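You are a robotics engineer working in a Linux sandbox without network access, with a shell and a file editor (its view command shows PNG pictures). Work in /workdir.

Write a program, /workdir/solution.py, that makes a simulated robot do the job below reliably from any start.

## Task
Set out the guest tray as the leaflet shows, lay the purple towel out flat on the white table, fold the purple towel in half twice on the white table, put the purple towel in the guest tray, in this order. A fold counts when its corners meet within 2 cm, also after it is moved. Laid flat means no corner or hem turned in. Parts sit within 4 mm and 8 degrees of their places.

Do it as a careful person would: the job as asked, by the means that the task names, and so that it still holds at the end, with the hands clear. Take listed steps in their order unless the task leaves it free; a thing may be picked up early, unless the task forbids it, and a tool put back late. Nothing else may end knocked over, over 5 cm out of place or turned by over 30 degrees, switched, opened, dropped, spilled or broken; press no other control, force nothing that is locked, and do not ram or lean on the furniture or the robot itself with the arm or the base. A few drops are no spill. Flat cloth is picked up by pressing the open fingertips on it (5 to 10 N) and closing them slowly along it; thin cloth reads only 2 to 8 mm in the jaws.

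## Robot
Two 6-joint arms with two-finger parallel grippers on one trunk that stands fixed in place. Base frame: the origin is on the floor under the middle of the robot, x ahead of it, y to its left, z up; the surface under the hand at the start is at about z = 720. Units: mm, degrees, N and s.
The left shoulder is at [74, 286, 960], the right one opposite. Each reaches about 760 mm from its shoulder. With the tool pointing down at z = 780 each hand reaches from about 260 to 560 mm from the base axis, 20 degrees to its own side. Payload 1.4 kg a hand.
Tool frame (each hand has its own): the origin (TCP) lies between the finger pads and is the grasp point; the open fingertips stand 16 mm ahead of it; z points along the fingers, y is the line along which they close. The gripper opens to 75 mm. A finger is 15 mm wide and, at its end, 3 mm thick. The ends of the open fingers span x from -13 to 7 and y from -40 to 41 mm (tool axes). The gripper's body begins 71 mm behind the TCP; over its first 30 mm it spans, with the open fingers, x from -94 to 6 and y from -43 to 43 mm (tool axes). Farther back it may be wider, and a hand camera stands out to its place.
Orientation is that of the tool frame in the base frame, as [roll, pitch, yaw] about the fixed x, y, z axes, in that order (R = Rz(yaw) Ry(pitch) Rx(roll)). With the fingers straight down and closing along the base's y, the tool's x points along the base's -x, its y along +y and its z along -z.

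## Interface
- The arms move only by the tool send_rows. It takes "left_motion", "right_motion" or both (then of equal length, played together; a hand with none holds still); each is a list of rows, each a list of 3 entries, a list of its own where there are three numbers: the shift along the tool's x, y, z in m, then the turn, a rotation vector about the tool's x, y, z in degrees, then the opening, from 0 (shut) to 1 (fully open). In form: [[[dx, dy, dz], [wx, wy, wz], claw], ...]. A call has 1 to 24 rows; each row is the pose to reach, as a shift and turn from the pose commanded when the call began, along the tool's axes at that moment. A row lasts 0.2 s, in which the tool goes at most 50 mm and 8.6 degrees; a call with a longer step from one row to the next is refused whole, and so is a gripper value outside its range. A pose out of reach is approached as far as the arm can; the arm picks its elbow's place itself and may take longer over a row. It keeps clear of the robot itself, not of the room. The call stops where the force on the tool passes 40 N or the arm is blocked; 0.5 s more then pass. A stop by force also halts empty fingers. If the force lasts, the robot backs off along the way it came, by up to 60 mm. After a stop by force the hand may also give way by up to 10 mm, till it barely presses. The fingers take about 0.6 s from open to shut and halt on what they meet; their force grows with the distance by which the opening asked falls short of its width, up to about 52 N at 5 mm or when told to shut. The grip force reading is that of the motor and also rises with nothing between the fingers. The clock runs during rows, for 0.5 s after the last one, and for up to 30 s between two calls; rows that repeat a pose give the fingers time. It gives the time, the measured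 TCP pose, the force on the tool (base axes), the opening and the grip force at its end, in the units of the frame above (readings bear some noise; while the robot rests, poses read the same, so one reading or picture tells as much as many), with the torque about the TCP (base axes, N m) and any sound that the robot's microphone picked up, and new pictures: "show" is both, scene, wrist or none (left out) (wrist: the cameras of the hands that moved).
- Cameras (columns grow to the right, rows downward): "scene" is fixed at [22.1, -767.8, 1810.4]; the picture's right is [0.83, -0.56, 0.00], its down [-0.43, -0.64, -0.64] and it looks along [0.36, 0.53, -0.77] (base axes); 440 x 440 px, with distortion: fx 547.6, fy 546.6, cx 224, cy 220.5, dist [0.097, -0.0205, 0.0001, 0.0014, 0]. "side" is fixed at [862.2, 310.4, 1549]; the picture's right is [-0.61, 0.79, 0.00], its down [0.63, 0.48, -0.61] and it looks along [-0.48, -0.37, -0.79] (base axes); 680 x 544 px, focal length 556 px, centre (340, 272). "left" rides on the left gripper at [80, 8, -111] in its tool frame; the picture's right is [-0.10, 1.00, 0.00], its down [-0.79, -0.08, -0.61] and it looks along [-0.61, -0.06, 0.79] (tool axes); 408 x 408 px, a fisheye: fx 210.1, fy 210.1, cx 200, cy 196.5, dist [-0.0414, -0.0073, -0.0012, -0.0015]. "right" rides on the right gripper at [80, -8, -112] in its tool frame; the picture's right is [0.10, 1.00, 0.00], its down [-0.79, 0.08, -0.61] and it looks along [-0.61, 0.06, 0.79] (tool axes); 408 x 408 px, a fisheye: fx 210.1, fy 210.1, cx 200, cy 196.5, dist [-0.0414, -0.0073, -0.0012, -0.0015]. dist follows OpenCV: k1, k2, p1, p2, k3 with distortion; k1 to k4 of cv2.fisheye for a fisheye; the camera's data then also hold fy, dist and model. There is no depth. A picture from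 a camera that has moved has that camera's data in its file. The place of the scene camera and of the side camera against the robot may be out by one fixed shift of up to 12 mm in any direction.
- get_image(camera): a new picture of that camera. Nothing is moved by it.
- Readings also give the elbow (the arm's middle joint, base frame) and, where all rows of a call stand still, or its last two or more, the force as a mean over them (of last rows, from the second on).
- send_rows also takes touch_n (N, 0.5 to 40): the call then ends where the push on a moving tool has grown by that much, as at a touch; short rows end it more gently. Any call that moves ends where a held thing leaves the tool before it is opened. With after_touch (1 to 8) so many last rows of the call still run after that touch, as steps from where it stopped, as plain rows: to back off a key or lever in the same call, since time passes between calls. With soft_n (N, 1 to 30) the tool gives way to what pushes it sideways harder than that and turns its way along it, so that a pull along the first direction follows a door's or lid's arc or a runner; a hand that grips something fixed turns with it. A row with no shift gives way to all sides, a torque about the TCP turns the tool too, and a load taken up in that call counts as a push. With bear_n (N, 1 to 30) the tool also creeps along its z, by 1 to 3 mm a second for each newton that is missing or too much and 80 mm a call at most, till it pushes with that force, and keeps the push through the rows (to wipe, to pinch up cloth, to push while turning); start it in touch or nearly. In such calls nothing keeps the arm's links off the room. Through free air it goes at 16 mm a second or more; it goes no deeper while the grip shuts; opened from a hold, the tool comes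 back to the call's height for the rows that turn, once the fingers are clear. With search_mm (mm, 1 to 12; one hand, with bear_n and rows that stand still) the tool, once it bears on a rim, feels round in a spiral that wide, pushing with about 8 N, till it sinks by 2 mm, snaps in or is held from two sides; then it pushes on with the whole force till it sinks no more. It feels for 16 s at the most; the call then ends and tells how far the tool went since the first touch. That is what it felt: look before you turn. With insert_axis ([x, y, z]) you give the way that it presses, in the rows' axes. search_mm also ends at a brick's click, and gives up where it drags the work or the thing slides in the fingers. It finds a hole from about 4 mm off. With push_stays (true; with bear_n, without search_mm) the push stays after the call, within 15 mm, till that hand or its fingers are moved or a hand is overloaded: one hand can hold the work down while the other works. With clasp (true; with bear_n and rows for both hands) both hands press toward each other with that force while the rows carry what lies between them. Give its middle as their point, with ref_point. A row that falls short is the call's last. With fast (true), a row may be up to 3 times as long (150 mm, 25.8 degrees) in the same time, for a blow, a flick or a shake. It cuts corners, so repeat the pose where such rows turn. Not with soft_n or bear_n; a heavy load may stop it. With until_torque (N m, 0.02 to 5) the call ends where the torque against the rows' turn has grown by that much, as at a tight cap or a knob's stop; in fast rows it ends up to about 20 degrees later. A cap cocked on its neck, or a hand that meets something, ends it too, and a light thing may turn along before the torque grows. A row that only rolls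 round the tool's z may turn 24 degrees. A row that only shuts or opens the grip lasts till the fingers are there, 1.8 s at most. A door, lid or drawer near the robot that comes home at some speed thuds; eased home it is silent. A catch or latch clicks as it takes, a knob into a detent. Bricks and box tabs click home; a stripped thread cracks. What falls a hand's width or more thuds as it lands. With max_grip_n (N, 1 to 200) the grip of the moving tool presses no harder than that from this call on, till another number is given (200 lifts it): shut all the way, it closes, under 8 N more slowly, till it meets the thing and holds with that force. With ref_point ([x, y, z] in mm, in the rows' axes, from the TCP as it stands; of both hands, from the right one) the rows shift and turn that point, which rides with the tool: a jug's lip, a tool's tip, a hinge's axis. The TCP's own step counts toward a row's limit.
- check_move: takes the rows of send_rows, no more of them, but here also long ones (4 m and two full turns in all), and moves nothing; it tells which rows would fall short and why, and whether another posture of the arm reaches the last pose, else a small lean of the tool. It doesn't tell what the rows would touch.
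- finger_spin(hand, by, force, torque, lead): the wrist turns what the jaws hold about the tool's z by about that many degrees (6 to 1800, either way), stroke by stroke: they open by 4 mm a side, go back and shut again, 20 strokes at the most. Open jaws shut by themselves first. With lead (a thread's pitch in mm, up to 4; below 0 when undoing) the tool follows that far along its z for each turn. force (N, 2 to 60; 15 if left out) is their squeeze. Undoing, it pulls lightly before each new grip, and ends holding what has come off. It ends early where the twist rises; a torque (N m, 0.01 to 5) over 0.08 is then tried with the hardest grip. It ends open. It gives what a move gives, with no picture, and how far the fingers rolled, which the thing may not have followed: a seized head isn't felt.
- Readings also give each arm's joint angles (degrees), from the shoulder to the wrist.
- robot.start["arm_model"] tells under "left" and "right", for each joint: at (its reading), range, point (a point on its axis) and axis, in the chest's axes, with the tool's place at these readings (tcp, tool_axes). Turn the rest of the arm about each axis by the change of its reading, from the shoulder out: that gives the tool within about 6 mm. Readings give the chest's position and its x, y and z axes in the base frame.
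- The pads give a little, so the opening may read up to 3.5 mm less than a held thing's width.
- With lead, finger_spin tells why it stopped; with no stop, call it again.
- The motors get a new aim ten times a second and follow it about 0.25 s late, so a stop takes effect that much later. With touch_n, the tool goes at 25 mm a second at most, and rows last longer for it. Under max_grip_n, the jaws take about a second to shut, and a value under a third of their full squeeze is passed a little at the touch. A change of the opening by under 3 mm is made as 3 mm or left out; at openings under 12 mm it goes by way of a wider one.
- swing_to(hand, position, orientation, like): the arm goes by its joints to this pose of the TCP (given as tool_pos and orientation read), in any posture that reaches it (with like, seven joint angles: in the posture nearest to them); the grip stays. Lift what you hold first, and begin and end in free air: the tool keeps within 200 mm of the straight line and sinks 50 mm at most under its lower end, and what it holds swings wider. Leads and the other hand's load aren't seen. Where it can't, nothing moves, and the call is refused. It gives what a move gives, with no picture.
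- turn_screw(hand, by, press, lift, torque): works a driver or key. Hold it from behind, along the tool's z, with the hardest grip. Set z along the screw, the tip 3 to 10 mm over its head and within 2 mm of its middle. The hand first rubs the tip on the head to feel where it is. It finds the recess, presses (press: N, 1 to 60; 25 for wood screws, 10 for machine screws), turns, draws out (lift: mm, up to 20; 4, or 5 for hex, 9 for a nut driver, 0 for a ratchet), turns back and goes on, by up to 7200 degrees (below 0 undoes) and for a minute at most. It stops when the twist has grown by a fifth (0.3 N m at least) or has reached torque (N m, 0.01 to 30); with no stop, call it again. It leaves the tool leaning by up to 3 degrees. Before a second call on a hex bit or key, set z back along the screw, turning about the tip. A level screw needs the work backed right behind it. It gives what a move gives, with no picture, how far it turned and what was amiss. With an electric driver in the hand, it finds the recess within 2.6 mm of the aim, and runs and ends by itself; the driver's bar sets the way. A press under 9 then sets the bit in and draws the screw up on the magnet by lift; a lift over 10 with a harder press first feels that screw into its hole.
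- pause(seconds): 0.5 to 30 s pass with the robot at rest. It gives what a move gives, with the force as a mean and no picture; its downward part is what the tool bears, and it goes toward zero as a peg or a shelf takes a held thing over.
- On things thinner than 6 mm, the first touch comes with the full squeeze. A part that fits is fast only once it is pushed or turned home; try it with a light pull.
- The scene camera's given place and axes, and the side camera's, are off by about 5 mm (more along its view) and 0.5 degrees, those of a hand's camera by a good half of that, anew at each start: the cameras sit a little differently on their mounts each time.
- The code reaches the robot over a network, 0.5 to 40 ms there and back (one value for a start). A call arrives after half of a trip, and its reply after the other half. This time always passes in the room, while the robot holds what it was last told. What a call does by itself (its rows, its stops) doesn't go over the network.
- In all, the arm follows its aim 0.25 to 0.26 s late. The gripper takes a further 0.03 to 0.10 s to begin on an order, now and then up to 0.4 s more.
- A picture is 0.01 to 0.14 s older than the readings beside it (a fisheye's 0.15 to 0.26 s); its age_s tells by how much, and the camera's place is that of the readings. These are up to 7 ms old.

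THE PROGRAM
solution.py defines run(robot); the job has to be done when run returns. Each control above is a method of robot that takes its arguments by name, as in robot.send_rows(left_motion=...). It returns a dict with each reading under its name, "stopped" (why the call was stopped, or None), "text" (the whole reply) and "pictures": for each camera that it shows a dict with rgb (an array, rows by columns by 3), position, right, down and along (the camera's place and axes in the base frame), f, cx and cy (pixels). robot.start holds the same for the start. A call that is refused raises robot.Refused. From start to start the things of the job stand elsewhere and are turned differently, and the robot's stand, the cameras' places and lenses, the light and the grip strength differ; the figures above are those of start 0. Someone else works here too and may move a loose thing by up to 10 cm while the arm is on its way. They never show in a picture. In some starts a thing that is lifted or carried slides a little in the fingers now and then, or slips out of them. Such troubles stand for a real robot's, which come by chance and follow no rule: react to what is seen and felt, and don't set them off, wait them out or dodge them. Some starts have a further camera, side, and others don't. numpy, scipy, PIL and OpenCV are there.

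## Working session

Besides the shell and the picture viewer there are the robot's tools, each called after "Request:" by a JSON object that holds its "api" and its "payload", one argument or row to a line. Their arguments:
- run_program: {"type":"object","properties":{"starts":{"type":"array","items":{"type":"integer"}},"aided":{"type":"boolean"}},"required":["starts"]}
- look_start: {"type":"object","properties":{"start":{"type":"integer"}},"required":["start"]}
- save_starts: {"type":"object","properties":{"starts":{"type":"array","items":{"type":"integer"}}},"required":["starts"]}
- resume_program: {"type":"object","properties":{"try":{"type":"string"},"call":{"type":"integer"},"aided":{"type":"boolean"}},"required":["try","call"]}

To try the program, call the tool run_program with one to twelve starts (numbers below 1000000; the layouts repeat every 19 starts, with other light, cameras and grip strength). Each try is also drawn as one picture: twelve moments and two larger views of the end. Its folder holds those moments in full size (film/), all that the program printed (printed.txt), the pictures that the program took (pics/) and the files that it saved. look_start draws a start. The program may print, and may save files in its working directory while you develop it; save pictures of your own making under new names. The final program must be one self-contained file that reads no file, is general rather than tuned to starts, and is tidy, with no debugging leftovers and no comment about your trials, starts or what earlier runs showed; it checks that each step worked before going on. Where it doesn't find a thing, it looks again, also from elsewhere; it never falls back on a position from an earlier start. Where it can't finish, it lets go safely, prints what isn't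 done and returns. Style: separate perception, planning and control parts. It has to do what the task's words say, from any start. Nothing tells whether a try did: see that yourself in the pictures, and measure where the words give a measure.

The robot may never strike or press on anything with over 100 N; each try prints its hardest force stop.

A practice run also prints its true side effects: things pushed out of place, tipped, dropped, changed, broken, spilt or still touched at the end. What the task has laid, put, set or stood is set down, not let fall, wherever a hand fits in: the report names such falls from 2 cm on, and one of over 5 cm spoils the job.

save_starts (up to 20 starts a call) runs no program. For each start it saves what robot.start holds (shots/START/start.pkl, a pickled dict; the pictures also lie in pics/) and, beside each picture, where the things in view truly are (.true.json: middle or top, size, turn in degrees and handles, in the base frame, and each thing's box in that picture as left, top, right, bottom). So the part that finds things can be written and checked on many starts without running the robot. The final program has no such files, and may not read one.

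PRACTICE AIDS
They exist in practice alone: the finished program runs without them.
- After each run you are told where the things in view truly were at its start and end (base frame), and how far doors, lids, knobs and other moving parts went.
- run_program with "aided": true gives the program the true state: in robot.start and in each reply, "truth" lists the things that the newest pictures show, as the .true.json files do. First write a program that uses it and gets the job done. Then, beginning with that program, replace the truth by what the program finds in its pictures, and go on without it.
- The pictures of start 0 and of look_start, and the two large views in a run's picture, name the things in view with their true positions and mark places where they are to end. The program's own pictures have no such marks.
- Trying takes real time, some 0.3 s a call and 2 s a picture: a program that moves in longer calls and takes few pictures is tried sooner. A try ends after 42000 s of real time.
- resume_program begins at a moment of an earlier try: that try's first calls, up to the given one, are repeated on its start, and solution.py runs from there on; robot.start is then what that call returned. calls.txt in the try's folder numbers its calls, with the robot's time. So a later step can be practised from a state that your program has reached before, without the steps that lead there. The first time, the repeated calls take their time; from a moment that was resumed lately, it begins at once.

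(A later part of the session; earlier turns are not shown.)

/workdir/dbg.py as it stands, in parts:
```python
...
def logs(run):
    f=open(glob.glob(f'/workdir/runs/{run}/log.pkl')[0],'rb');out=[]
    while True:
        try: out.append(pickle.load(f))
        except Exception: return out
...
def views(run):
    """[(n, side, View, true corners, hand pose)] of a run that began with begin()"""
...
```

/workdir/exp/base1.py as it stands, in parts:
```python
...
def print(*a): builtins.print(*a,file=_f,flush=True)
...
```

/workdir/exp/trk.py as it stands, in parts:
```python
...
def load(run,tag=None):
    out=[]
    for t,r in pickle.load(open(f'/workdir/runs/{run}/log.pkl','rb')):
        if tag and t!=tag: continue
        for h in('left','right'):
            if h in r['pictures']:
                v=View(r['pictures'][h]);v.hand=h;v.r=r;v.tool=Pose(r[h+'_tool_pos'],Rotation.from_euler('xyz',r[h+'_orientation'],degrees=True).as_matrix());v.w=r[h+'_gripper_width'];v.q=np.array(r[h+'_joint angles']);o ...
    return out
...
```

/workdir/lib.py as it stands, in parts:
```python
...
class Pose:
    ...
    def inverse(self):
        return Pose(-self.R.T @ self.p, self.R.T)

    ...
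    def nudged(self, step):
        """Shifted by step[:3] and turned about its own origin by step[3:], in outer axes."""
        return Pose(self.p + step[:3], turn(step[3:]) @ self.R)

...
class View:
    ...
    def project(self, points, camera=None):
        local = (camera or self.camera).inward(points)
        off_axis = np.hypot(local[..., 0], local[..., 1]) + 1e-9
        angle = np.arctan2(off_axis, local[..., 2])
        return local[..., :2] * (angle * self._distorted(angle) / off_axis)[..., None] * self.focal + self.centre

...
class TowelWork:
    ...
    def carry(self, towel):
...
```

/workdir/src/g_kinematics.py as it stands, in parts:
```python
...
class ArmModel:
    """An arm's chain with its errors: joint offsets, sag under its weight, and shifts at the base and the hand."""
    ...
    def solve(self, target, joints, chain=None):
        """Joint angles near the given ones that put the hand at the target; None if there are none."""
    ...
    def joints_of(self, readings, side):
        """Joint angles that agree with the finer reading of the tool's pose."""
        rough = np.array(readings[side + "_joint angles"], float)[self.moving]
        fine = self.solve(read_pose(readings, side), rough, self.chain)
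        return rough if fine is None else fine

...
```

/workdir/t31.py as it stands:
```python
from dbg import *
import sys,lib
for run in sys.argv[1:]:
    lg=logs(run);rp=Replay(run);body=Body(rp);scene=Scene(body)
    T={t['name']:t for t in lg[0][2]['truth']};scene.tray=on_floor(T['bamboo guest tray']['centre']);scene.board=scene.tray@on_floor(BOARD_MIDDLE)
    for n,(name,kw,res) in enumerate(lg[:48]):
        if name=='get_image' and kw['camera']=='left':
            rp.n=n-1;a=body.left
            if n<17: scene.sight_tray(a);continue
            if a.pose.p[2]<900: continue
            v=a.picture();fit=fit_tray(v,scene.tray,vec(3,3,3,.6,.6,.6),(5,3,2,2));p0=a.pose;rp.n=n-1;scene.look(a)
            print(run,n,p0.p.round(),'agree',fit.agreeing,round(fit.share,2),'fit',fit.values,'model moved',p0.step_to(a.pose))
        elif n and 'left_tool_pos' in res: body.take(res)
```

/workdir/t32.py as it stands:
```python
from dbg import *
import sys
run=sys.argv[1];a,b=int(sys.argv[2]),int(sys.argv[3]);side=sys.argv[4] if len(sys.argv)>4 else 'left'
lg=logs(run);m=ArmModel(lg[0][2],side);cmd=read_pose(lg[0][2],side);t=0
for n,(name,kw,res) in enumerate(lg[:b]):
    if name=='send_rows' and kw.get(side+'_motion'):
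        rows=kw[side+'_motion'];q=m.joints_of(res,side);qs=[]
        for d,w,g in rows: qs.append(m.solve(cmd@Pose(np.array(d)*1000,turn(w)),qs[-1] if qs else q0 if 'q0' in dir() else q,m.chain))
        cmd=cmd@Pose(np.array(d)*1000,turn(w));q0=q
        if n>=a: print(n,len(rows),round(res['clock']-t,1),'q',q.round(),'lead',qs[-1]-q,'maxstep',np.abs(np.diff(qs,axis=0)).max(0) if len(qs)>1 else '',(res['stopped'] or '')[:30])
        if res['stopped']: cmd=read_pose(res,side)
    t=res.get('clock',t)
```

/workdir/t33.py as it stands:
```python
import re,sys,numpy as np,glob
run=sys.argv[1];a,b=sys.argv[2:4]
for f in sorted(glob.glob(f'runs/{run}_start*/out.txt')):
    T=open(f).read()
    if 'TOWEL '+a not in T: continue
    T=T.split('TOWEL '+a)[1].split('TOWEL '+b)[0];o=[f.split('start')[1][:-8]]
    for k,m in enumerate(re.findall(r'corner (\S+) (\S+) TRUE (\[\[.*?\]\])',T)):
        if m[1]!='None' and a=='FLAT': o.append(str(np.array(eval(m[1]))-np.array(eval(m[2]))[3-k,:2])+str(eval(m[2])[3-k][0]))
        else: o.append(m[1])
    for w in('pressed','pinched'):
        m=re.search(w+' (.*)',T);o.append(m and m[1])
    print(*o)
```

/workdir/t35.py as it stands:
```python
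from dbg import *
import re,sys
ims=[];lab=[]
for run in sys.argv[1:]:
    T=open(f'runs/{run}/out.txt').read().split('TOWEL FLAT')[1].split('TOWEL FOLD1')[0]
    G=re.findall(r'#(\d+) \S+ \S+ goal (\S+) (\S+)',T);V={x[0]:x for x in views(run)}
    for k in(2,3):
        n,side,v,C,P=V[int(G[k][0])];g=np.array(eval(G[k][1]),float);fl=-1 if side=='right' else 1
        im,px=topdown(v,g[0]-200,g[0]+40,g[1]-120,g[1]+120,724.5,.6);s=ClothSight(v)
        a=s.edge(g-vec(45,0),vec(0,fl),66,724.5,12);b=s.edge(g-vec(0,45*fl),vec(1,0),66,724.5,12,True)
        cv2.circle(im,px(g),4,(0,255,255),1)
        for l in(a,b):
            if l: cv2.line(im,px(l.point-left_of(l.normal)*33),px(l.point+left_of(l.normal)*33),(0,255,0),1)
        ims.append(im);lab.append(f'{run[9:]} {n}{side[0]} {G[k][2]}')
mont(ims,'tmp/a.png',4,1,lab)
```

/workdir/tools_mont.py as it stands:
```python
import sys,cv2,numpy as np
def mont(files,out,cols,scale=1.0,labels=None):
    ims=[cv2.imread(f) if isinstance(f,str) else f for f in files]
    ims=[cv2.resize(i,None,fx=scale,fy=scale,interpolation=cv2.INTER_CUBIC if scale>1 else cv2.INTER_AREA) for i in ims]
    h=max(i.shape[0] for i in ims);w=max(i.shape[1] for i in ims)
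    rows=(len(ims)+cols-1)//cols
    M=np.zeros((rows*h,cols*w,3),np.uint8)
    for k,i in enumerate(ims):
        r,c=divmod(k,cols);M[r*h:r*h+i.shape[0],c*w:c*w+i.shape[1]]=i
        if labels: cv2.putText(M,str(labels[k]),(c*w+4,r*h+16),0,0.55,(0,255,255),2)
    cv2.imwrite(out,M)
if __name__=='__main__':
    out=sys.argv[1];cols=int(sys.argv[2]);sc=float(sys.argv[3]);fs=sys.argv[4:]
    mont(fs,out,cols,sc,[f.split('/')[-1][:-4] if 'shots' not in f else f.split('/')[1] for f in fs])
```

View /workdir/tmp/a.png

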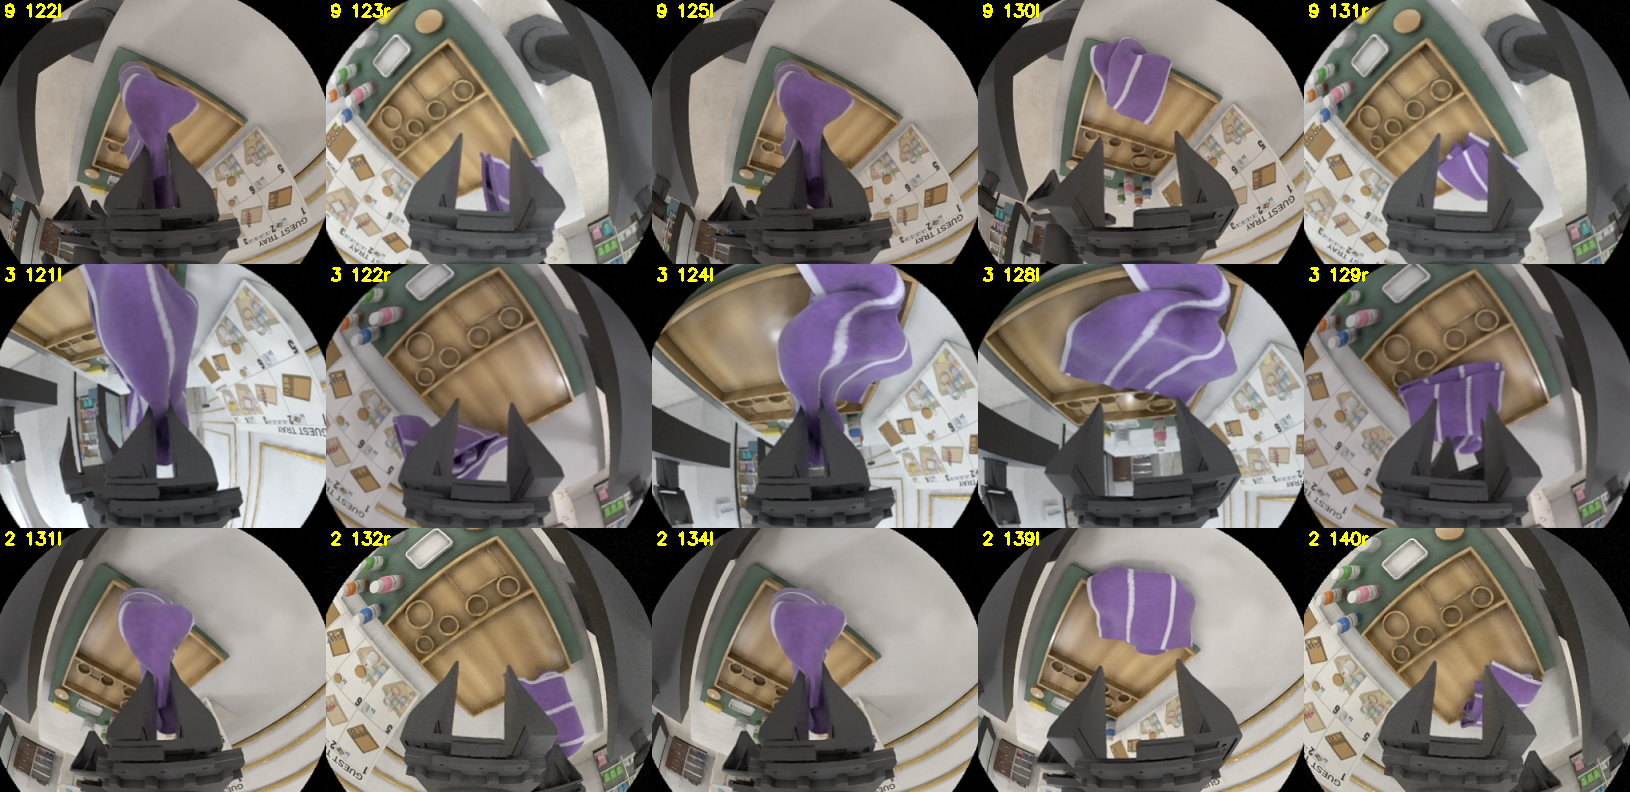

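```bash
cd /workdir; cut -c1-230 runs/017_start12/out.txt | sed 's/TRUE/T/' | head -24; echo; sed -n '1,/TOWEL FLAT/p' runs/017_start1/out.txt | cut -c1-230; for k in 1 2 3 7 9 17 18; do echo $k $(sed -n '/TOWEL TURNED/,/TOWEL FOLD2/p' runs/017_start$k/out.txt | grep 'short r' | sed 's/.*loop//;s/stripe None tip//;s/ w .*/ |/') L $(sed -n '/TOWEL TURNED/,/TOWEL FOLD2/p' runs/017_start$k/out.txt | grep 'short l' | sed 's/.*loop//;s/stripe None tip//;s/ w .*/ |/'); done; python t33.py 017 TURNED FOLD2
```

```text
#16 t=25 w=77 taught
variant (48, -1, 4, (25, -20), 10) yb 0.6999999999999886
#21 t=32 w=97 survey [[590,49],[668,297],[450,387],[398,138]] [211,236] [255,261] T [[585,42,727],[668,300,723],[442,391,725],[389,138,723]] 0.54
#23 t=36 w=126 pressed [599,184,720] [-3,1,9] |
#25 t=39 w=163 drawn [609,180] -18 | [673,191] 0 | [679,183,730] [-5,0,3] z 721
   #27 t=41.0 stopped in row 2 (left hand): the arm was blocked; the commanded pose is now the measured  
#31 t=46 w=208 survey [[583,85],[609,301],[385,389],[345,152]] [247,240] [241,218] T [[690,38,727],[722,309,723],[446,392,725],[390,136,723]] 0.71
#33 t=52 w=243 pressed [561,197,729] [-4,1,14] |
#35 t=55 w=289 drawn [575,196] -7 | [673,191] 0 | [666,189,725] [-15,2,8] z 726
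   #37 t=56.3 stopped in row 1 (left hand): the arm was blocked; the commanded pose is now the measured  
#41 t=62 w=331 survey [[612,91],[628,301],[476,360],[441,138]] [178,164] [225,210] T [[736,40,727],[755,313,723],[550,371,725],[509,110,723]] 0.55
#43 t=67 w=356 pressed [614,195,750] [-8,2,20] |
   #45 t=69.2 stopped in row 2 (left hand): the force on the tool passed its limit at 40 N (the readings 
#46 t=71 w=395 drawn [599,198] -4 | [673,191] 0 | [677,191,725] [-10,2,3] z 715
#52 t=79 w=429 survey [[622,87],[639,303],[483,366],[442,134]] [186,168] [235,216] T [[736,40,727],[755,313,723],[550,377,725],[501,109,723]] 0.57
#54 t=84 w=456 pressed [606,199,733] [-8,4,18] |
   #57 t=88.1 stopped in row 6 (left hand): the force on the tool passed its limit at 40 N (the readings 
#57 t=88 w=491 drawn [609,197] -4 | [673,191] 0 | [649,190,747] [1,0,3] z 710
#63 t=95 w=524 survey [[628,85],[645,306],[489,361],[467,131]] [167,166] [231,221] T [[736,40,727],[755,313,723],[551,368,725],[525,104,723]] 0.53
#65 t=100 w=551 pressed [599,200,718] [-5,1,9] |
#67 t=103 w=580 drawn [615,198] -4 | [673,191] 0 | [680,188,726] [-7,1,10] z 724
#73 t=110 w=616 survey [[707,63],[728,302],[548,334],[584,108]] [132,182] [229,240] T [[761,36,727],[785,308,723],[574,334,726],[604,92,723]] 0.44
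#75 t=116 w=627 pressed [557,230,714] [-1,2,9] |
   #78 t=123.7 stopped in row 4 (left hand): the arm was blocked (hand on something outside); the command ["left hand out of reach, approached as far as the arm can:row 3 (row 3: the arm would meet the robot's body; short by 9.0 m

#16 t=25 w=81 taught
variant (40, 1, 0, (20, -25), 10) yb 50.69999999999999
#21 t=33 w=103 survey [[584,99],[690,336],[488,449],[407,213]] [210,232] [250,260] TRUE [[581,96,727],[695,342,723],[482,459,725],[399,215,723]] 0.54
#23 t=37 w=133 pressed [602,231,720] [-2,2,10] |
#26 t=42 w=186 drawn [617,227] -24 | [673,241] 0 | [681,238,728] [2,-1,0] z 720
#32 t=48 w=207 survey [[568,110],[639,332],[448,443],[369,218]] [226,222] [239,232] TRUE [[622,87,727],[711,343,723],[483,460,725],[398,215,723]] 0.6
#34 t=54 w=246 pressed [582,229,733] [-4,1,18] |
   #36 t=56.6 stopped in row 6 (left hand): the force on the tool passed its limit at 40 N (the readings 
#36 t=57 w=285 drawn [583,228] -18 | [673,241] 0 | [569,235,728] [0,0,3] z 724
#42 t=63 w=317 survey [[588,105],[663,334],[463,446],[383,217]] [234,228] [243,242] TRUE [[623,88,727],[711,343,723],[484,460,725],[398,214,723]] 0.6
#44 t=69 w=345 pressed [620,223,748] [-8,2,20] |
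   #46 t=70.2 stopped in row 1 (left hand): the arm was blocked; the commanded pose is now the measured  
#47 t=72 w=381 drawn [605,227] -18 | [673,241] 0 | [667,240,739] [-12,2,0] z 742
#53 t=79 w=400 survey [[542,112],[611,335],[438,443],[354,220]] [216,204] [238,233] TRUE [[608,88,727],[695,346,723],[484,461,725],[394,214,723]] 0.57
#55 t=84 w=428 pressed [553,231,720] [-1,0,6] |
#56 t=87 w=464 drawn [556,231] -17 | [673,241] 0 | [660,241,719] [-6,1,8] z 720
#62 t=94 w=506 survey [[660,135],[672,370],[451,413],[474,168]] [189,225] [246,235] TRUE [[730,112,726],[746,386,723],[482,425,725],[508,153,723]] 0.59
#64 t=98 w=519 pressed [478,292,714] [2,0,8] |
#67 t=104 w=555 drawn [485,293] 5 | [250,231] 0 | [358,231,715] [8,8,13] z 714
#73 t=110 w=574 survey [[726,113],[739,377],[490,416],[515,157]] [216,252] [261,264] TRUE [[730,112,726],[746,386,723],[482,425,725],[508,153,723]] 0.59
#75 t=114 w=588 pressed [521,289,716] [2,0,9] |
#78 t=120 w=650 drawn [525,289] 6 | [250,231] 0 | [317,225,718] [5,2,17] z 716
#84 t=127 w=680 survey [[684,105],[676,365],[274,365],[283,92]] [402,402] [272,260] TRUE [[687,103,727],[680,373,723],[265,364,725],[274,89,723]] 1.0
#84 t=127 w=680 TOWEL FLAT [[687, 103, 727], [680, 373, 723], [265, 364, 725], [274, 89, 723]] sides [270 415 275 413] top 727.0 open 1.0
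1 -15.7 62 42 791 | -22.7 56 52 750 | L 10.0 76 25 786 | 0.5 59 28 750 |
2 -15.1 62 36 786 | -17.4 58 29 751 | L 7.6 69 24 779 | 6.9 60 27 747 |
3 4.0 62 29 784 | -0.1 62 26 780 | -3.2 51 25 750 | L 22.2 78 23 781 | 11.2 65 22 779 | 6.3 51 30 747 |
7 -14.6 64 35 790 | -17.0 63 31 781 | -21.4 47 45 753 | L 14.1 76 23 781 | 9.6 71 25 779 | 5.8 59 27 747 |
9 -12.4 64 35 786 | -14.2 55 50 753 | L 14.0 76 26 779 | 10.6 59 23 747 |
17 22.4 55 33 785 | 18.6 44 27 781 | 16.5 35 25 778 | 25.9 17 25 748 | L 17.6 75 30 779 | 12.7 67 28 779 | 11.3 64 26 779 | 9.2 51 26 747 |
18 -12.1 79 42 790 | -17.6 63 42 757 | L 11.5 85 33 781 | 5.0 70 28 750 |
0 [293,79] None [298,106,729] [-4,-4,14] | [297,272,726] [-2,2,11] | [314,114,731] [-2,-2,7] 2.6 | [311,272,726] [-3,2,10] 8.4 |
1 [297,87] [275,286] [302,113,724] [-2,-2,11] | [286,263,722] [0,0,8] | [318,118,725] [0,-1,7] 7.8 | [300,262,723] [-1,1,6] 7.4 |
15 [308,7] [283,220] [312,33,728] [-3,-4,15] | [296,195,726] [-2,2,14] | [326,43,731] [-2,-1,4] 2.7 | [307,194,728] [0,1,6] 6.3 |
16 [279,133] [266,335] [282,155,722] [-1,-1,11] | [273,310,724] [-1,0,8] | [297,163,724] [-1,-1,6] 7.4 | [283,306,725] [-2,0,6] 4.0 |
17 [301,-19] [284,209] [303,5,726] [-2,-4,15] | [293,184,726] [-2,3,14] | [320,13,727] [-2,-2,7] 4.0 | [309,183,727] [-2,0,7] 7.0 |
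18 [297,140] None [305,168,725] [-2,-3,11] | [297,319,723] [-1,1,6] | [322,177,726] [-2,-2,6] 8.0 | [309,318,724] [-2,1,8] 8.6 |
2 [299,16] [278,227] [306,41,726] [-3,-2,13] | [288,205,721] [0,2,9] | [322,49,728] [-2,-1,5] 8.2 | [307,202,723] [-2,1,8] 8.5 |
3 [275,-22] [276,203] [285,4,728] [-3,-1,15] | [286,175,726] [-2,2,12] | [303,10,730] [-3,-2,6] 8.1 | [303,174,727] [-1,1,7] 7.8 |
5 [306,3] [280,207] [307,28,725] [-2,-3,12] | [290,179,727] [-2,4,13] | [323,37,727] [-2,-2,6] 3.8 | [301,184,727] [-2,1,11] 6.1 |
7 [295,110] [277,323] [302,134,725] [-3,-2,12] | [290,299,723] [-2,1,9] | [317,143,727] [-3,-2,5] 8.2 | [304,297,724] [-1,0,7] 7.4 |
9 [319,147] None [326,174,726] [-1,-1,15] | [322,333,727] [-3,2,11] | [343,179,727] [-3,-2,7] 8.0 | [341,332,729] [-1,1,9] 7.3 |
```

```bash
cd /workdir; python t32.py 017_start12 18 42; python t31.py 017_start12; python - <<'E'
from dbg import *
lg=logs('017_start12');print(lg[27][2]['text'][:900])
E
```

```text
18 5 1.5 q [ 16.  10. 105.  60.  89.  18.] lead [ 0.4  0.6 -0.7  1.  -0.3  0.4] maxstep [4.5 5.1 5.6 3.6 0.8 4.5] 
20 11 2.8 q [11. 46. 49. 73. 90. 12.] lead [-0.2  0.6 -0.2  0.1  0.1 -0.1] maxstep [1.2 5.6 8.  2.7 0.2 1.2] 
22 9 2.7 q [13. 76. 31. 55. 89. -3.] lead [ 0.3  2.  -1.7  0.9 -0.4 -0.2] maxstep [0.4 5.6 6.9 6.6 0.3 3.1] 
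23 4 1.4 q [13. 80. 29. 56. 89. -3.] lead [ 0.4  3.2  0.1 -1.4 -0.5 -0.1] maxstep [0.  1.6 0.3 0.2 0.  0. ] 
24 2 0.9 q [13. 79. 29. 54. 89. -3.] lead [ 0.3  0.2  1.  -2.2 -0.6 -0.1] maxstep [0.  1.3 0.4 1.7 0.1 0.1] 
25 7 2.1 q [11. 79. 30. 37. 94. 11.] lead [-0.3  2.6 -1.4  1.1  0.5  0.3] maxstep [0.4 1.3 1.3 2.5 1.4 2.5] 
26 2 0.9 q [11. 78. 32. 38. 94. 12.] lead [-0.3  0.1 -4.9  0.9  0.3  0.2] maxstep [0.  1.4 0.7 0.1 0.  0. ] 
27 2 1.4 q [11. 76. 34. 47. 94. 12.] lead [ -0.4   0.4 -13.    0.4   0.3   0.1] maxstep [0.  0.3 5.  5.3 0.  0. ] stopped in row 2 (left hand): 
28 9 2.3 q [10. 45. 51. 71. 90. 12.] lead [ 0.1  0.7 -1.3  0.8 -0.2  0.1] maxstep [0.2 5.5 4.8 5.4 0.6 0.2] 
30 11 2.9 q [ 16.  11. 103.  60.  90.  17.] lead [ 0.6  0.7  0.   0.6 -0.2  0.8] maxstep [1.5 5.2 7.7 1.9 0.3 1.4] 
32 16 4.0 q [12. 76. 29. 65. 91.  7.] lead [ 0.1  3.  -0.3  0.2 -0.1 -0.1] maxstep [0.8 6.6 8.5 7.4 0.2 1.6] 
33 4 1.3 q [12. 79. 28. 66. 90.  6.] lead [-0.   5.7  2.2 -4.3 -0.  -0.1] maxstep [0.1 2.  0.7 0.9 0.2 0.1] 
34 2 0.9 q [12. 78. 30. 63. 90.  6.] lead [-0.1  1.3 -0.1 -3.4  0.3 -0. ] maxstep [0.  2.2 0.3 1.5 0.2 0. ] 
35 8 2.3 q [11. 78. 32. 40. 95. 11.] lead [-0.1  4.2 -4.5 -0.9  0.7  0.5] maxstep [0.1 1.7 2.1 3.9 1.1 0.9] 
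36 2 0.9 q [11. 76. 35. 37. 95. 12.] lead [-0.1  3.3 -8.5  1.8  0.6  0.4] maxstep [0.  1.4 0.8 0.1 0.  0. ] 
37 2 0.7 q [11. 76. 35. 37. 95. 12.] lead [ -0.1   2.8 -17.9  11.6   0.6   0.3] maxstep [0.  1.2 6.3 6.  0.  0. ] stopped in row 1 (left hand): 
38 10 2.5 q [11. 43. 53. 69. 90. 12.] lead [-0.1  1.3 -1.1  0.9 -0.6 -0. ] maxstep [0.2 5.7 5.  6.5 0.7 0.2] 
40 11 2.8 q [ 17.  11. 106.  59.  90.  18.] lead [-0.   1.2 -1.3  1.9 -0.6  0.2] maxstep [1.4 4.9 7.6 1.7 0.2 1.4] 
017_start12 19 [341. 212. 932.] agree 219 0.75 fit [-2.3  2.6  0.3 -0.4  0.2  0.2] model moved [-1.5  0.7  0.3 -0.1  0.1  0. ]
017_start12 21 [518. 209. 932.] agree 71 0.93 fit [-1.9  0.   0.4 -0.3  0.4 -0.1] model moved [-2.4 -0.6  0.2 -0.1  0.1 -0. ]
017_start12 29 [520. 213. 934.] agree 0 0.0 fit [0. 0. 0. 0. 0. 0.] model moved [0. 0. 0. 0. 0. 0.]
017_start12 31 [344. 211. 932.] agree 211 0.75 fit [ 1.7  1.5  2.8 -0.5 -1.   0.3] model moved [ 3.1  0.6  2.1 -0.2 -0.2  0. ]
017_start12 39 [521. 212. 940.] agree 0 0.0 fit [0. 0. 0. 0. 0. 0.] model moved [0. 0. 0. 0. 0. 0.]
017_start12 41 [340. 210. 926.] agree 217 0.77 fit [-0.5  1.6  1.2 -0.1 -0.3  0.3] model moved [ 0.6  0.4  0.4 -0.  -0.   0. ]
clock: 41.0
left_tool_pos: [631.8, 187.9, 760.7]
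left_orientation: [-179.3, 23.7, -178.7]
left_force: [2.0, 0.4, -0.5]
left_wrist_torque: [0.0, 0.04, 0.02]
left_gripper_width: 75.0
left_grasp_force: 0.1
left_joint angles: [11.4, 75.9, 0.0, 33.8, 47.0, 94.3, 11.6]
left_elbow: [331.1, 245.1, 1023.9]
right_tool_pos: [327.0, -188.1, 920.7]
right_orientation: [179.6, 0.2, -131.4]
right_force: [-0.5, 0.3, -0.5]
right_wrist_torque: [0.01, 0.04, 0.02]
right_gripper_width: 75.0
right_grasp_force: 0.0
right_joint angles: [25.9, 13.9, 0.0, 102.5, 63.5, 89.6, -22.7]
right_elbow: [135.1, -264.0, 1216.1]
left joints allow a turn about the tool's z of: [130.0, -100.0]
chest position: [-0.1, -0.0, 959.9]
chest axes: [[1.0, 0.0, 0.0], [0.0, 1.0, 0.0], [0.0, 0.0, 1.0]]
stops so far: 1
stopped in row 2 (left hand): the arm was blocked; the commanded pose is now the measured one
```

```bash
cd /workdir; python - <<'E'
from dbg import *
lg=logs('017_start12')
ims=[np.ascontiguousarray(lg[i][2]['pictures']['left']['rgb'][...,::-1]) for i in (21,29,39)]
for i in (20,28,38): r=lg[i][2];print(i,r['left_tool_pos'],r['left_orientation'],r['left_joint angles'],r['left_force'],r['left_wrist_torque'],r['left_elbow'])
for i in (21,29,39): p=lg[i][2]['pictures']['left'];print(p['position'],np.round(p['along'],3).tolist(),p['age_s'])
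mont(ims,'tmp/a.png',3,1.2,['21','29','39'])
E
ls runs/017_start12/film | head -20
```

```text
20 [515.3, 203.5, 936.0] [-177.4, 11.1, -178.5] [10.8, 46.2, 0.0, 49.0, 73.4, 89.8, 12.0] [0.3, 0.5, -0.1] [-0.02, 0.0, -0.04] [267.1, 260.9, 1143.0]
28 [519.8, 208.4, 937.9] [-177.1, 12.8, -177.8] [10.1, 44.8, 0.0, 51.1, 70.9, 89.9, 12.0] [4.2, -0.5, 0.7] [0.02, 0.03, 0.02] [262.9, 264.0, 1147.0]
38 [520.1, 206.3, 944.9] [-177.2, 14.6, -177.9] [10.5, 42.8, 0.0, 53.1, 69.2, 90.4, 12.2] [2.9, 0.1, 1.5] [0.01, 0.02, 0.0] [256.0, 263.0, 1154.1]
[ 415.5  213.3 1029.7] [0.751, -0.076, -0.656] 0.17
[ 417.2  217.2 1028.6] [0.772, -0.069, -0.632] 0.167
[ 414.3  215.1 1032.1] [0.791, -0.069, -0.608] 0.178
00_0s.png
01_13s.png
02_25s.png
03_46s.png
04_59s.png
05_71s.png
06_84s.png
07_99s.png
08_110s.png
09_130s.png
10_147s.png
11_160s.png
```

View /workdir/tmp/a.png

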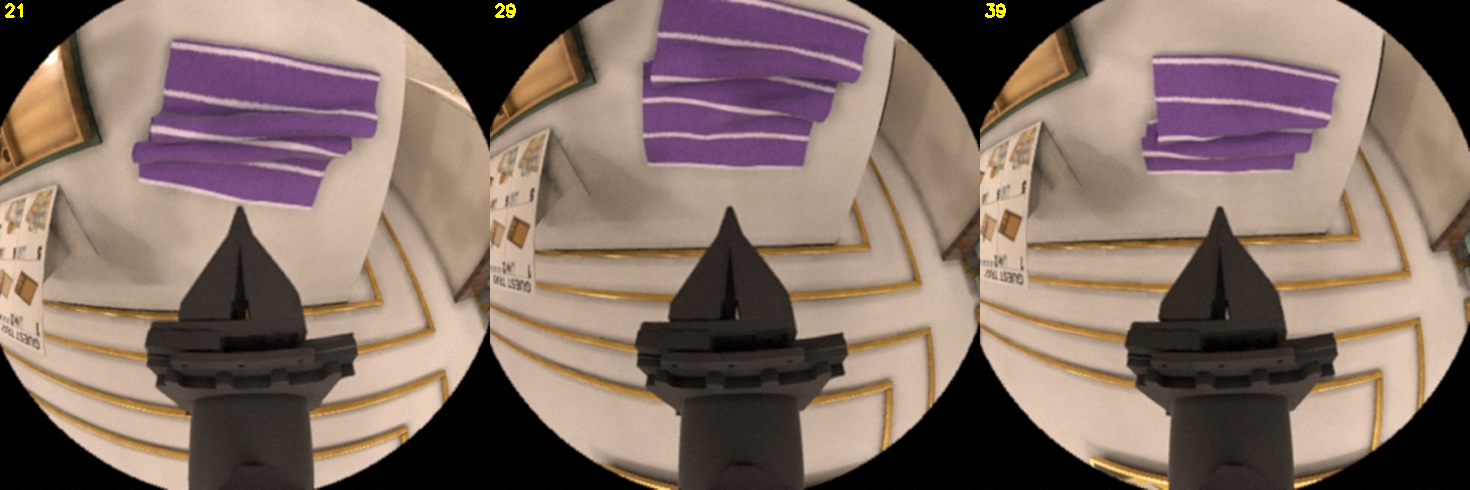

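View /workdir/runs/017_start12/film.png

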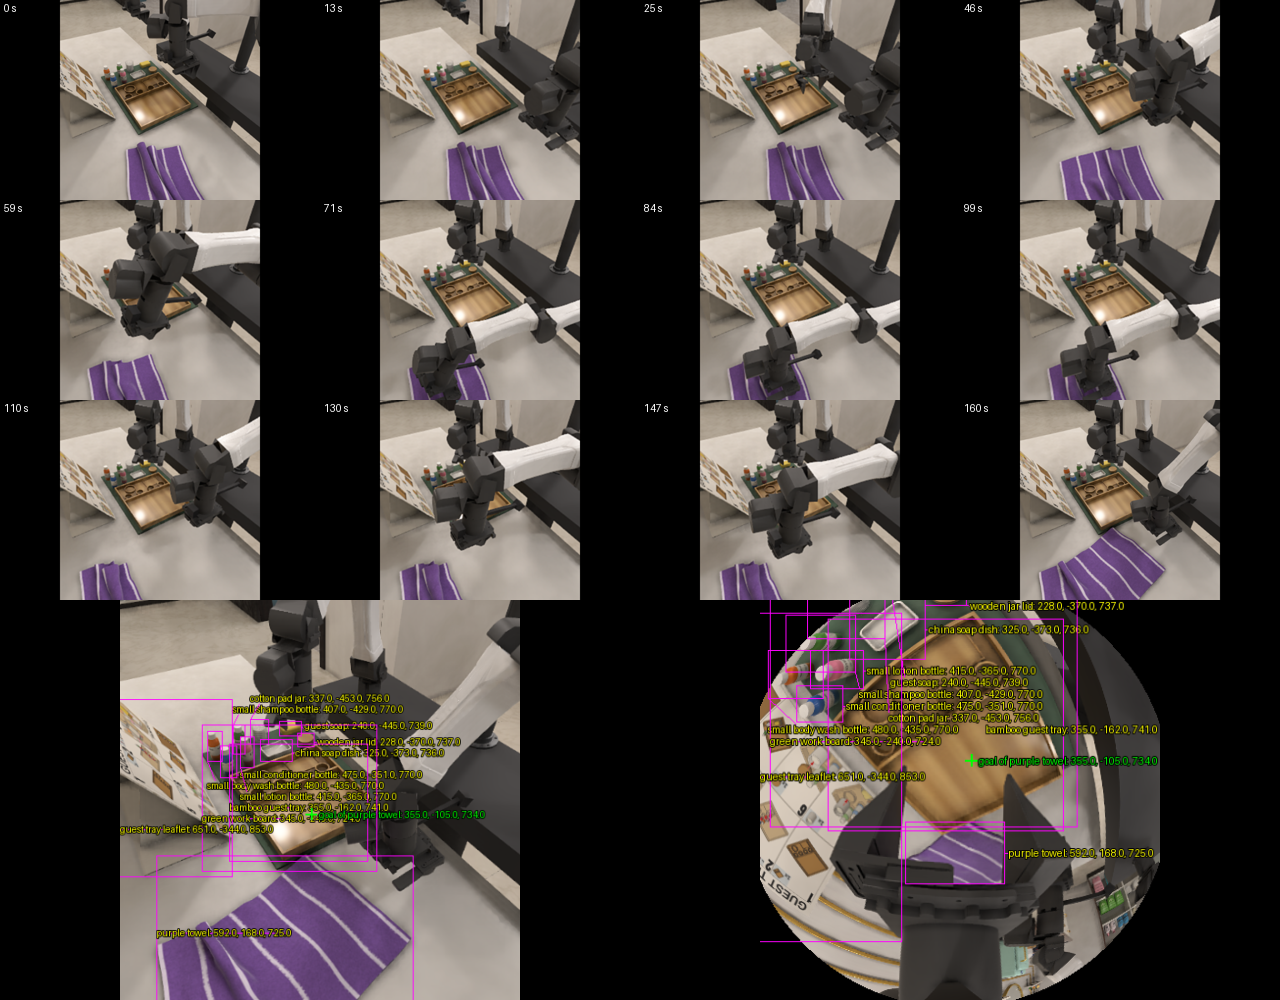

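```bash
cd /workdir; python - <<'E'
from dbg import *
run='017_start12';V={x[0]:x for x in views(run)};lg=logs(run)
m=ArmModel(lg[0][2],'left');sv=pickle.load(open(f'tmp/v_{run}.pkl','rb'))['left'];m.errors=sv[0];print('errors',m.errors)
D={29:[((690,38,724),(131,137.5)),((722,309,723),(262,140)),((446,392,725),(315,22.5)),((510,0,728),(89,72)),((975,430,720),(292,202))],
   21:[((585,42,724),(116,148)),((668,300,723),(260,173)),((442,391,725),(317,61)),((389,138,723),(144,33)),((510,0,728),(85,118)),((975,430,720),(292,251))]}
for n in D:
    _,s,v,C,P=V[n];X=np.array([a for a,b in D[n]],float);U=np.array([b for a,b in D[n]])
    r=optimize.least_squares(lambda d:(v.project(X,v.camera.nudged(d))-U).ravel(),np.zeros(6));H=v.camera.nudged(r.x)@v.mount.inverse()
    q=m.joints_of(lg[n-1][2],'left');q2=m.solve(H,q)
    print(n,r.x,'res',np.abs(r.fun).max().round(1),'hand',P.p,H.p,'q',q,q2)
print(lg[0][2]['arm_model']['left'])
E
```

```text
errors [ 1.  -0.1  1.2  4.4  0.4 -0.5  0.6 -1.4  1.  21.9  6.4  3.1 -0.4  0.1  0.3  0.1 -0.3  0.1]
29 [10.8  0.8 27.3 -2.5 -9.1 -1.1] res 3.2 hand [522.9 212.2 934.1] [548.2 206.8 979. ] q [10.1 44.9 50.9 71.1 89.9 12. ] [ 9.9 42.9 44.5 70.  88.8 10.9]
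21 [-2.6 12.9 -1.9 -2.5  0.3 -0.8] res 2.0 hand [518.4 207.5 932.6] [515.  214.6 930.8] q [10.8 46.2 48.9 73.4 89.8 12. ] [ 9.1 44.3 52.9 71.3 87.   9.9]
{'at': [50.18, 29.09, 0.0, 68.07, 82.13, 89.41, 49.94], 'range': [[-148.0, 173.0], [-88.0, 118.0], [0.0, 0.0], [2.0, 175.0], [-88.0, 88.0], [2.0, 178.0], [-118.0, 118.0]], 'point': [[60.0, 300.0, -40.9], [72.8, 284.6, 0.0], [72.8, 284.6, 0.0], [155.0, 186.1, 230.7], [315.5, -6.4, 259.7], [341.4, -37.4, 186.2], [316.1, -7.6, 150.4]], 'axis': [[0.0, 0.0, -1.0], [0.768, 0.6404, 0.0], [0.0, 0.0, 0.0], [0.768, 0.6404, 0.0], [0.768, 0.6404, 0.0], [0.6404, -0.768, 0.0124], [0.0, 0.0162, 0.9999]], 'slides': [False, False, False, False, False, False, False], 'tcp': [272.1, -9.6, 19.4], 'tool_axes': [[-1.0, 0.0041, 0.0], [0.0041, 0.9999, -0.0162], [0.0, -0.0162, -0.9999]]}
```

```bash
cd /workdir
for k in 9 7; do sed -n '/TOWEL TURNED/,/TOWEL FOLD2/p' runs/017_start$k/out.txt | cut -c1-200 | grep 'goal\|short r\|pinched\|FOLD2'; done; python t32.py 017_start9 96 113 right; sed -i 's/for run in sys.argv\[1:\]:/A,B=sys.argv[1:3]\nfor run in sys.argv[3:]:/; s/split(.TOWEL FLAT.)\[1\].split(.TOWEL FOLD1.)/split("TOWEL "+A)[1].split("TOWEL "+B)/; s/for k in(2,3):/for k in(2,3,len(G)-2,len(G)-1):/; s/a=s.edge.*$/a=b=None/' t35.py; python t35.py TURNED FOLD2 017_start9 017_start3
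```

```text
#99 t=145 w=869 pinched [343,179,727] [-3,-2,7] 8.0 | [341,332,729] [-1,1,9] 7.3 |
#102 t=148 w=913 goal [468,167] [484,186]
#103 t=148 w=914 goal [451,367] [467,392] TRUE [[293,153,833],[482,179,723],[479,171,727],[285,154,847]] 0.36
#105 t=151 w=949 goal [484,186] [474,173]
#106 t=151 w=950 goal [467,392] [470,387] TRUE [[403,186,780],[474,176,723],[469,169,727],[395,186,793]] 0.26
#106 t=151 w=950 short right loop -12.4 stripe None tip 64 35 786 w 8.0
#108 t=152 w=975 goal [474,173] [472,155]
#109 t=152 w=976 goal [470,387] [470,383] TRUE [[409,185,748],[474,176,723],[469,169,727],[401,185,761]] 0.26
#109 t=152 w=976 short right loop -14.2 stripe None tip 55 50 753 w 8.0
#114 t=164 w=1029 TOWEL FOLD2 [[476, 181, 747], [474, 176, 723], [469, 169, 727], [496, 184, 729]] sides [24  9 30 27] top 764.0 open 0.28
#113 t=165 w=933 pinched [317,143,727] [-3,-2,5] 8.2 | [304,297,724] [-1,0,7] 7.4 |
#116 t=168 w=973 goal [469,138] [487,152]
#117 t=168 w=974 goal [449,338] [477,362] TRUE [[300,127,839],[486,151,723],[483,140,725],[291,126,843]] 0.38
#119 t=171 w=1007 goal [487,152] [477,140]
#120 t=171 w=1008 goal [477,362] [482,356] TRUE [[412,158,789],[478,149,723],[474,139,725],[402,158,792]] 0.26
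#120 t=171 w=1008 short right loop -14.6 stripe None tip 64 35 790 w 7.8
#122 t=172 w=1024 goal [477,140] [477,139]
#123 t=172 w=1026 goal [482,356] [482,355] TRUE [[411,153,779],[478,149,723],[474,139,725],[402,153,782]] 0.25
#123 t=172 w=1026 short right loop -17.0 stripe None tip 63 31 781 w 7.8
#125 t=174 w=1049 goal [477,139] [474,123]
#126 t=174 w=1050 goal [482,355] None TRUE [[424,152,752],[478,149,723],[474,138,726],[415,152,756]] 0.25
#126 t=174 w=1050 short right loop -21.4 stripe None tip 47 45 753 w 7.8
#131 t=185 w=1102 TOWEL FOLD2 [[472, 145, 744], [480, 148, 723], [476, 138, 725], [504, 154, 730]] sides [22 10 32 36] top 759.0 open 0.27
96 4 1.3 q [ 59.  59.  74.  21.  73. -33.] lead [-0.5  4.7  1.9  1.4  0.4 -0.2] maxstep [0.  1.5 0.7 0.1 0.3 0. ] 
97 2 0.9 q [ 58.  58.  73.  21.  73. -33.] lead [-0.5  2.1  0.4  0.1  0.   0. ] maxstep [0.1 1.4 0.8 0.7 0.3 0.2] 
98 2 0.9 q [ 58.  59.  73.  21.  73. -33.] lead [-0.5  2.8  1.2  1.3  0.9 -0. ] maxstep [0.  0.5 0.3 0.6 0.4 0.1] 
99 8 2.2 q [ 57.  61.  69.  23.  72. -34.] lead [-0.6  2.9  0.7  2.1  0.7 -0.2] maxstep [0.2 0.3 0.7 0.4 0.2 0.2] 
100 2 0.9 q [ 57.  60.  68.  24.  72. -35.] lead [-0.3 -1.2 -0.5  0.3  0.2  0.1] maxstep [0.  2.3 0.9 0.7 0.4 0. ] 
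101 9 2.3 q [ 62.  45.  72.  35.  75. -30.] lead [ 0.4 -1.3  0.9  0.1  0.7  1.1] maxstep [1.3 2.8 2.5 2.2 1.  1.5] 
104 11 2.8 q [ 53.  73.  31.  46.  71. -38.] lead [-0.3 -0.1  1.6 -1.2 -0.1  0.3] maxstep [1.5 5.1 7.9 3.7 0.6 1.4] 
107 5 1.6 q [ 53.  77.  32.  42.  72. -36.] lead [-0.5  0.6  0.5  0.2  0.7  1.3] maxstep [0.3 1.7 1.  0.8 0.4 1. ] 
110 5 1.6 q [ 51.  77.  33.  39.  72. -36.] lead [-0.2 -1.4  1.2 -0.9 -0.3 -0.4] maxstep [0.5 4.5 8.5 6.4 0.4 0.4] 
111 10 2.6 q [ 49.  67.  31.  46.  71. -37.] lead [-0.1 -2.2  2.5 -1.5 -0.4 -0.1] maxstep [0.6 4.2 6.9 5.5 0.4 0.5] 
112 14 3.3 q [ 40.  24.  90.  64.  91. -11.] lead [-0.2 -0.8  0.6  0.3 -0.4  0.7] maxstep [3.  5.  7.8 3.2 7.4 4. ] 
```

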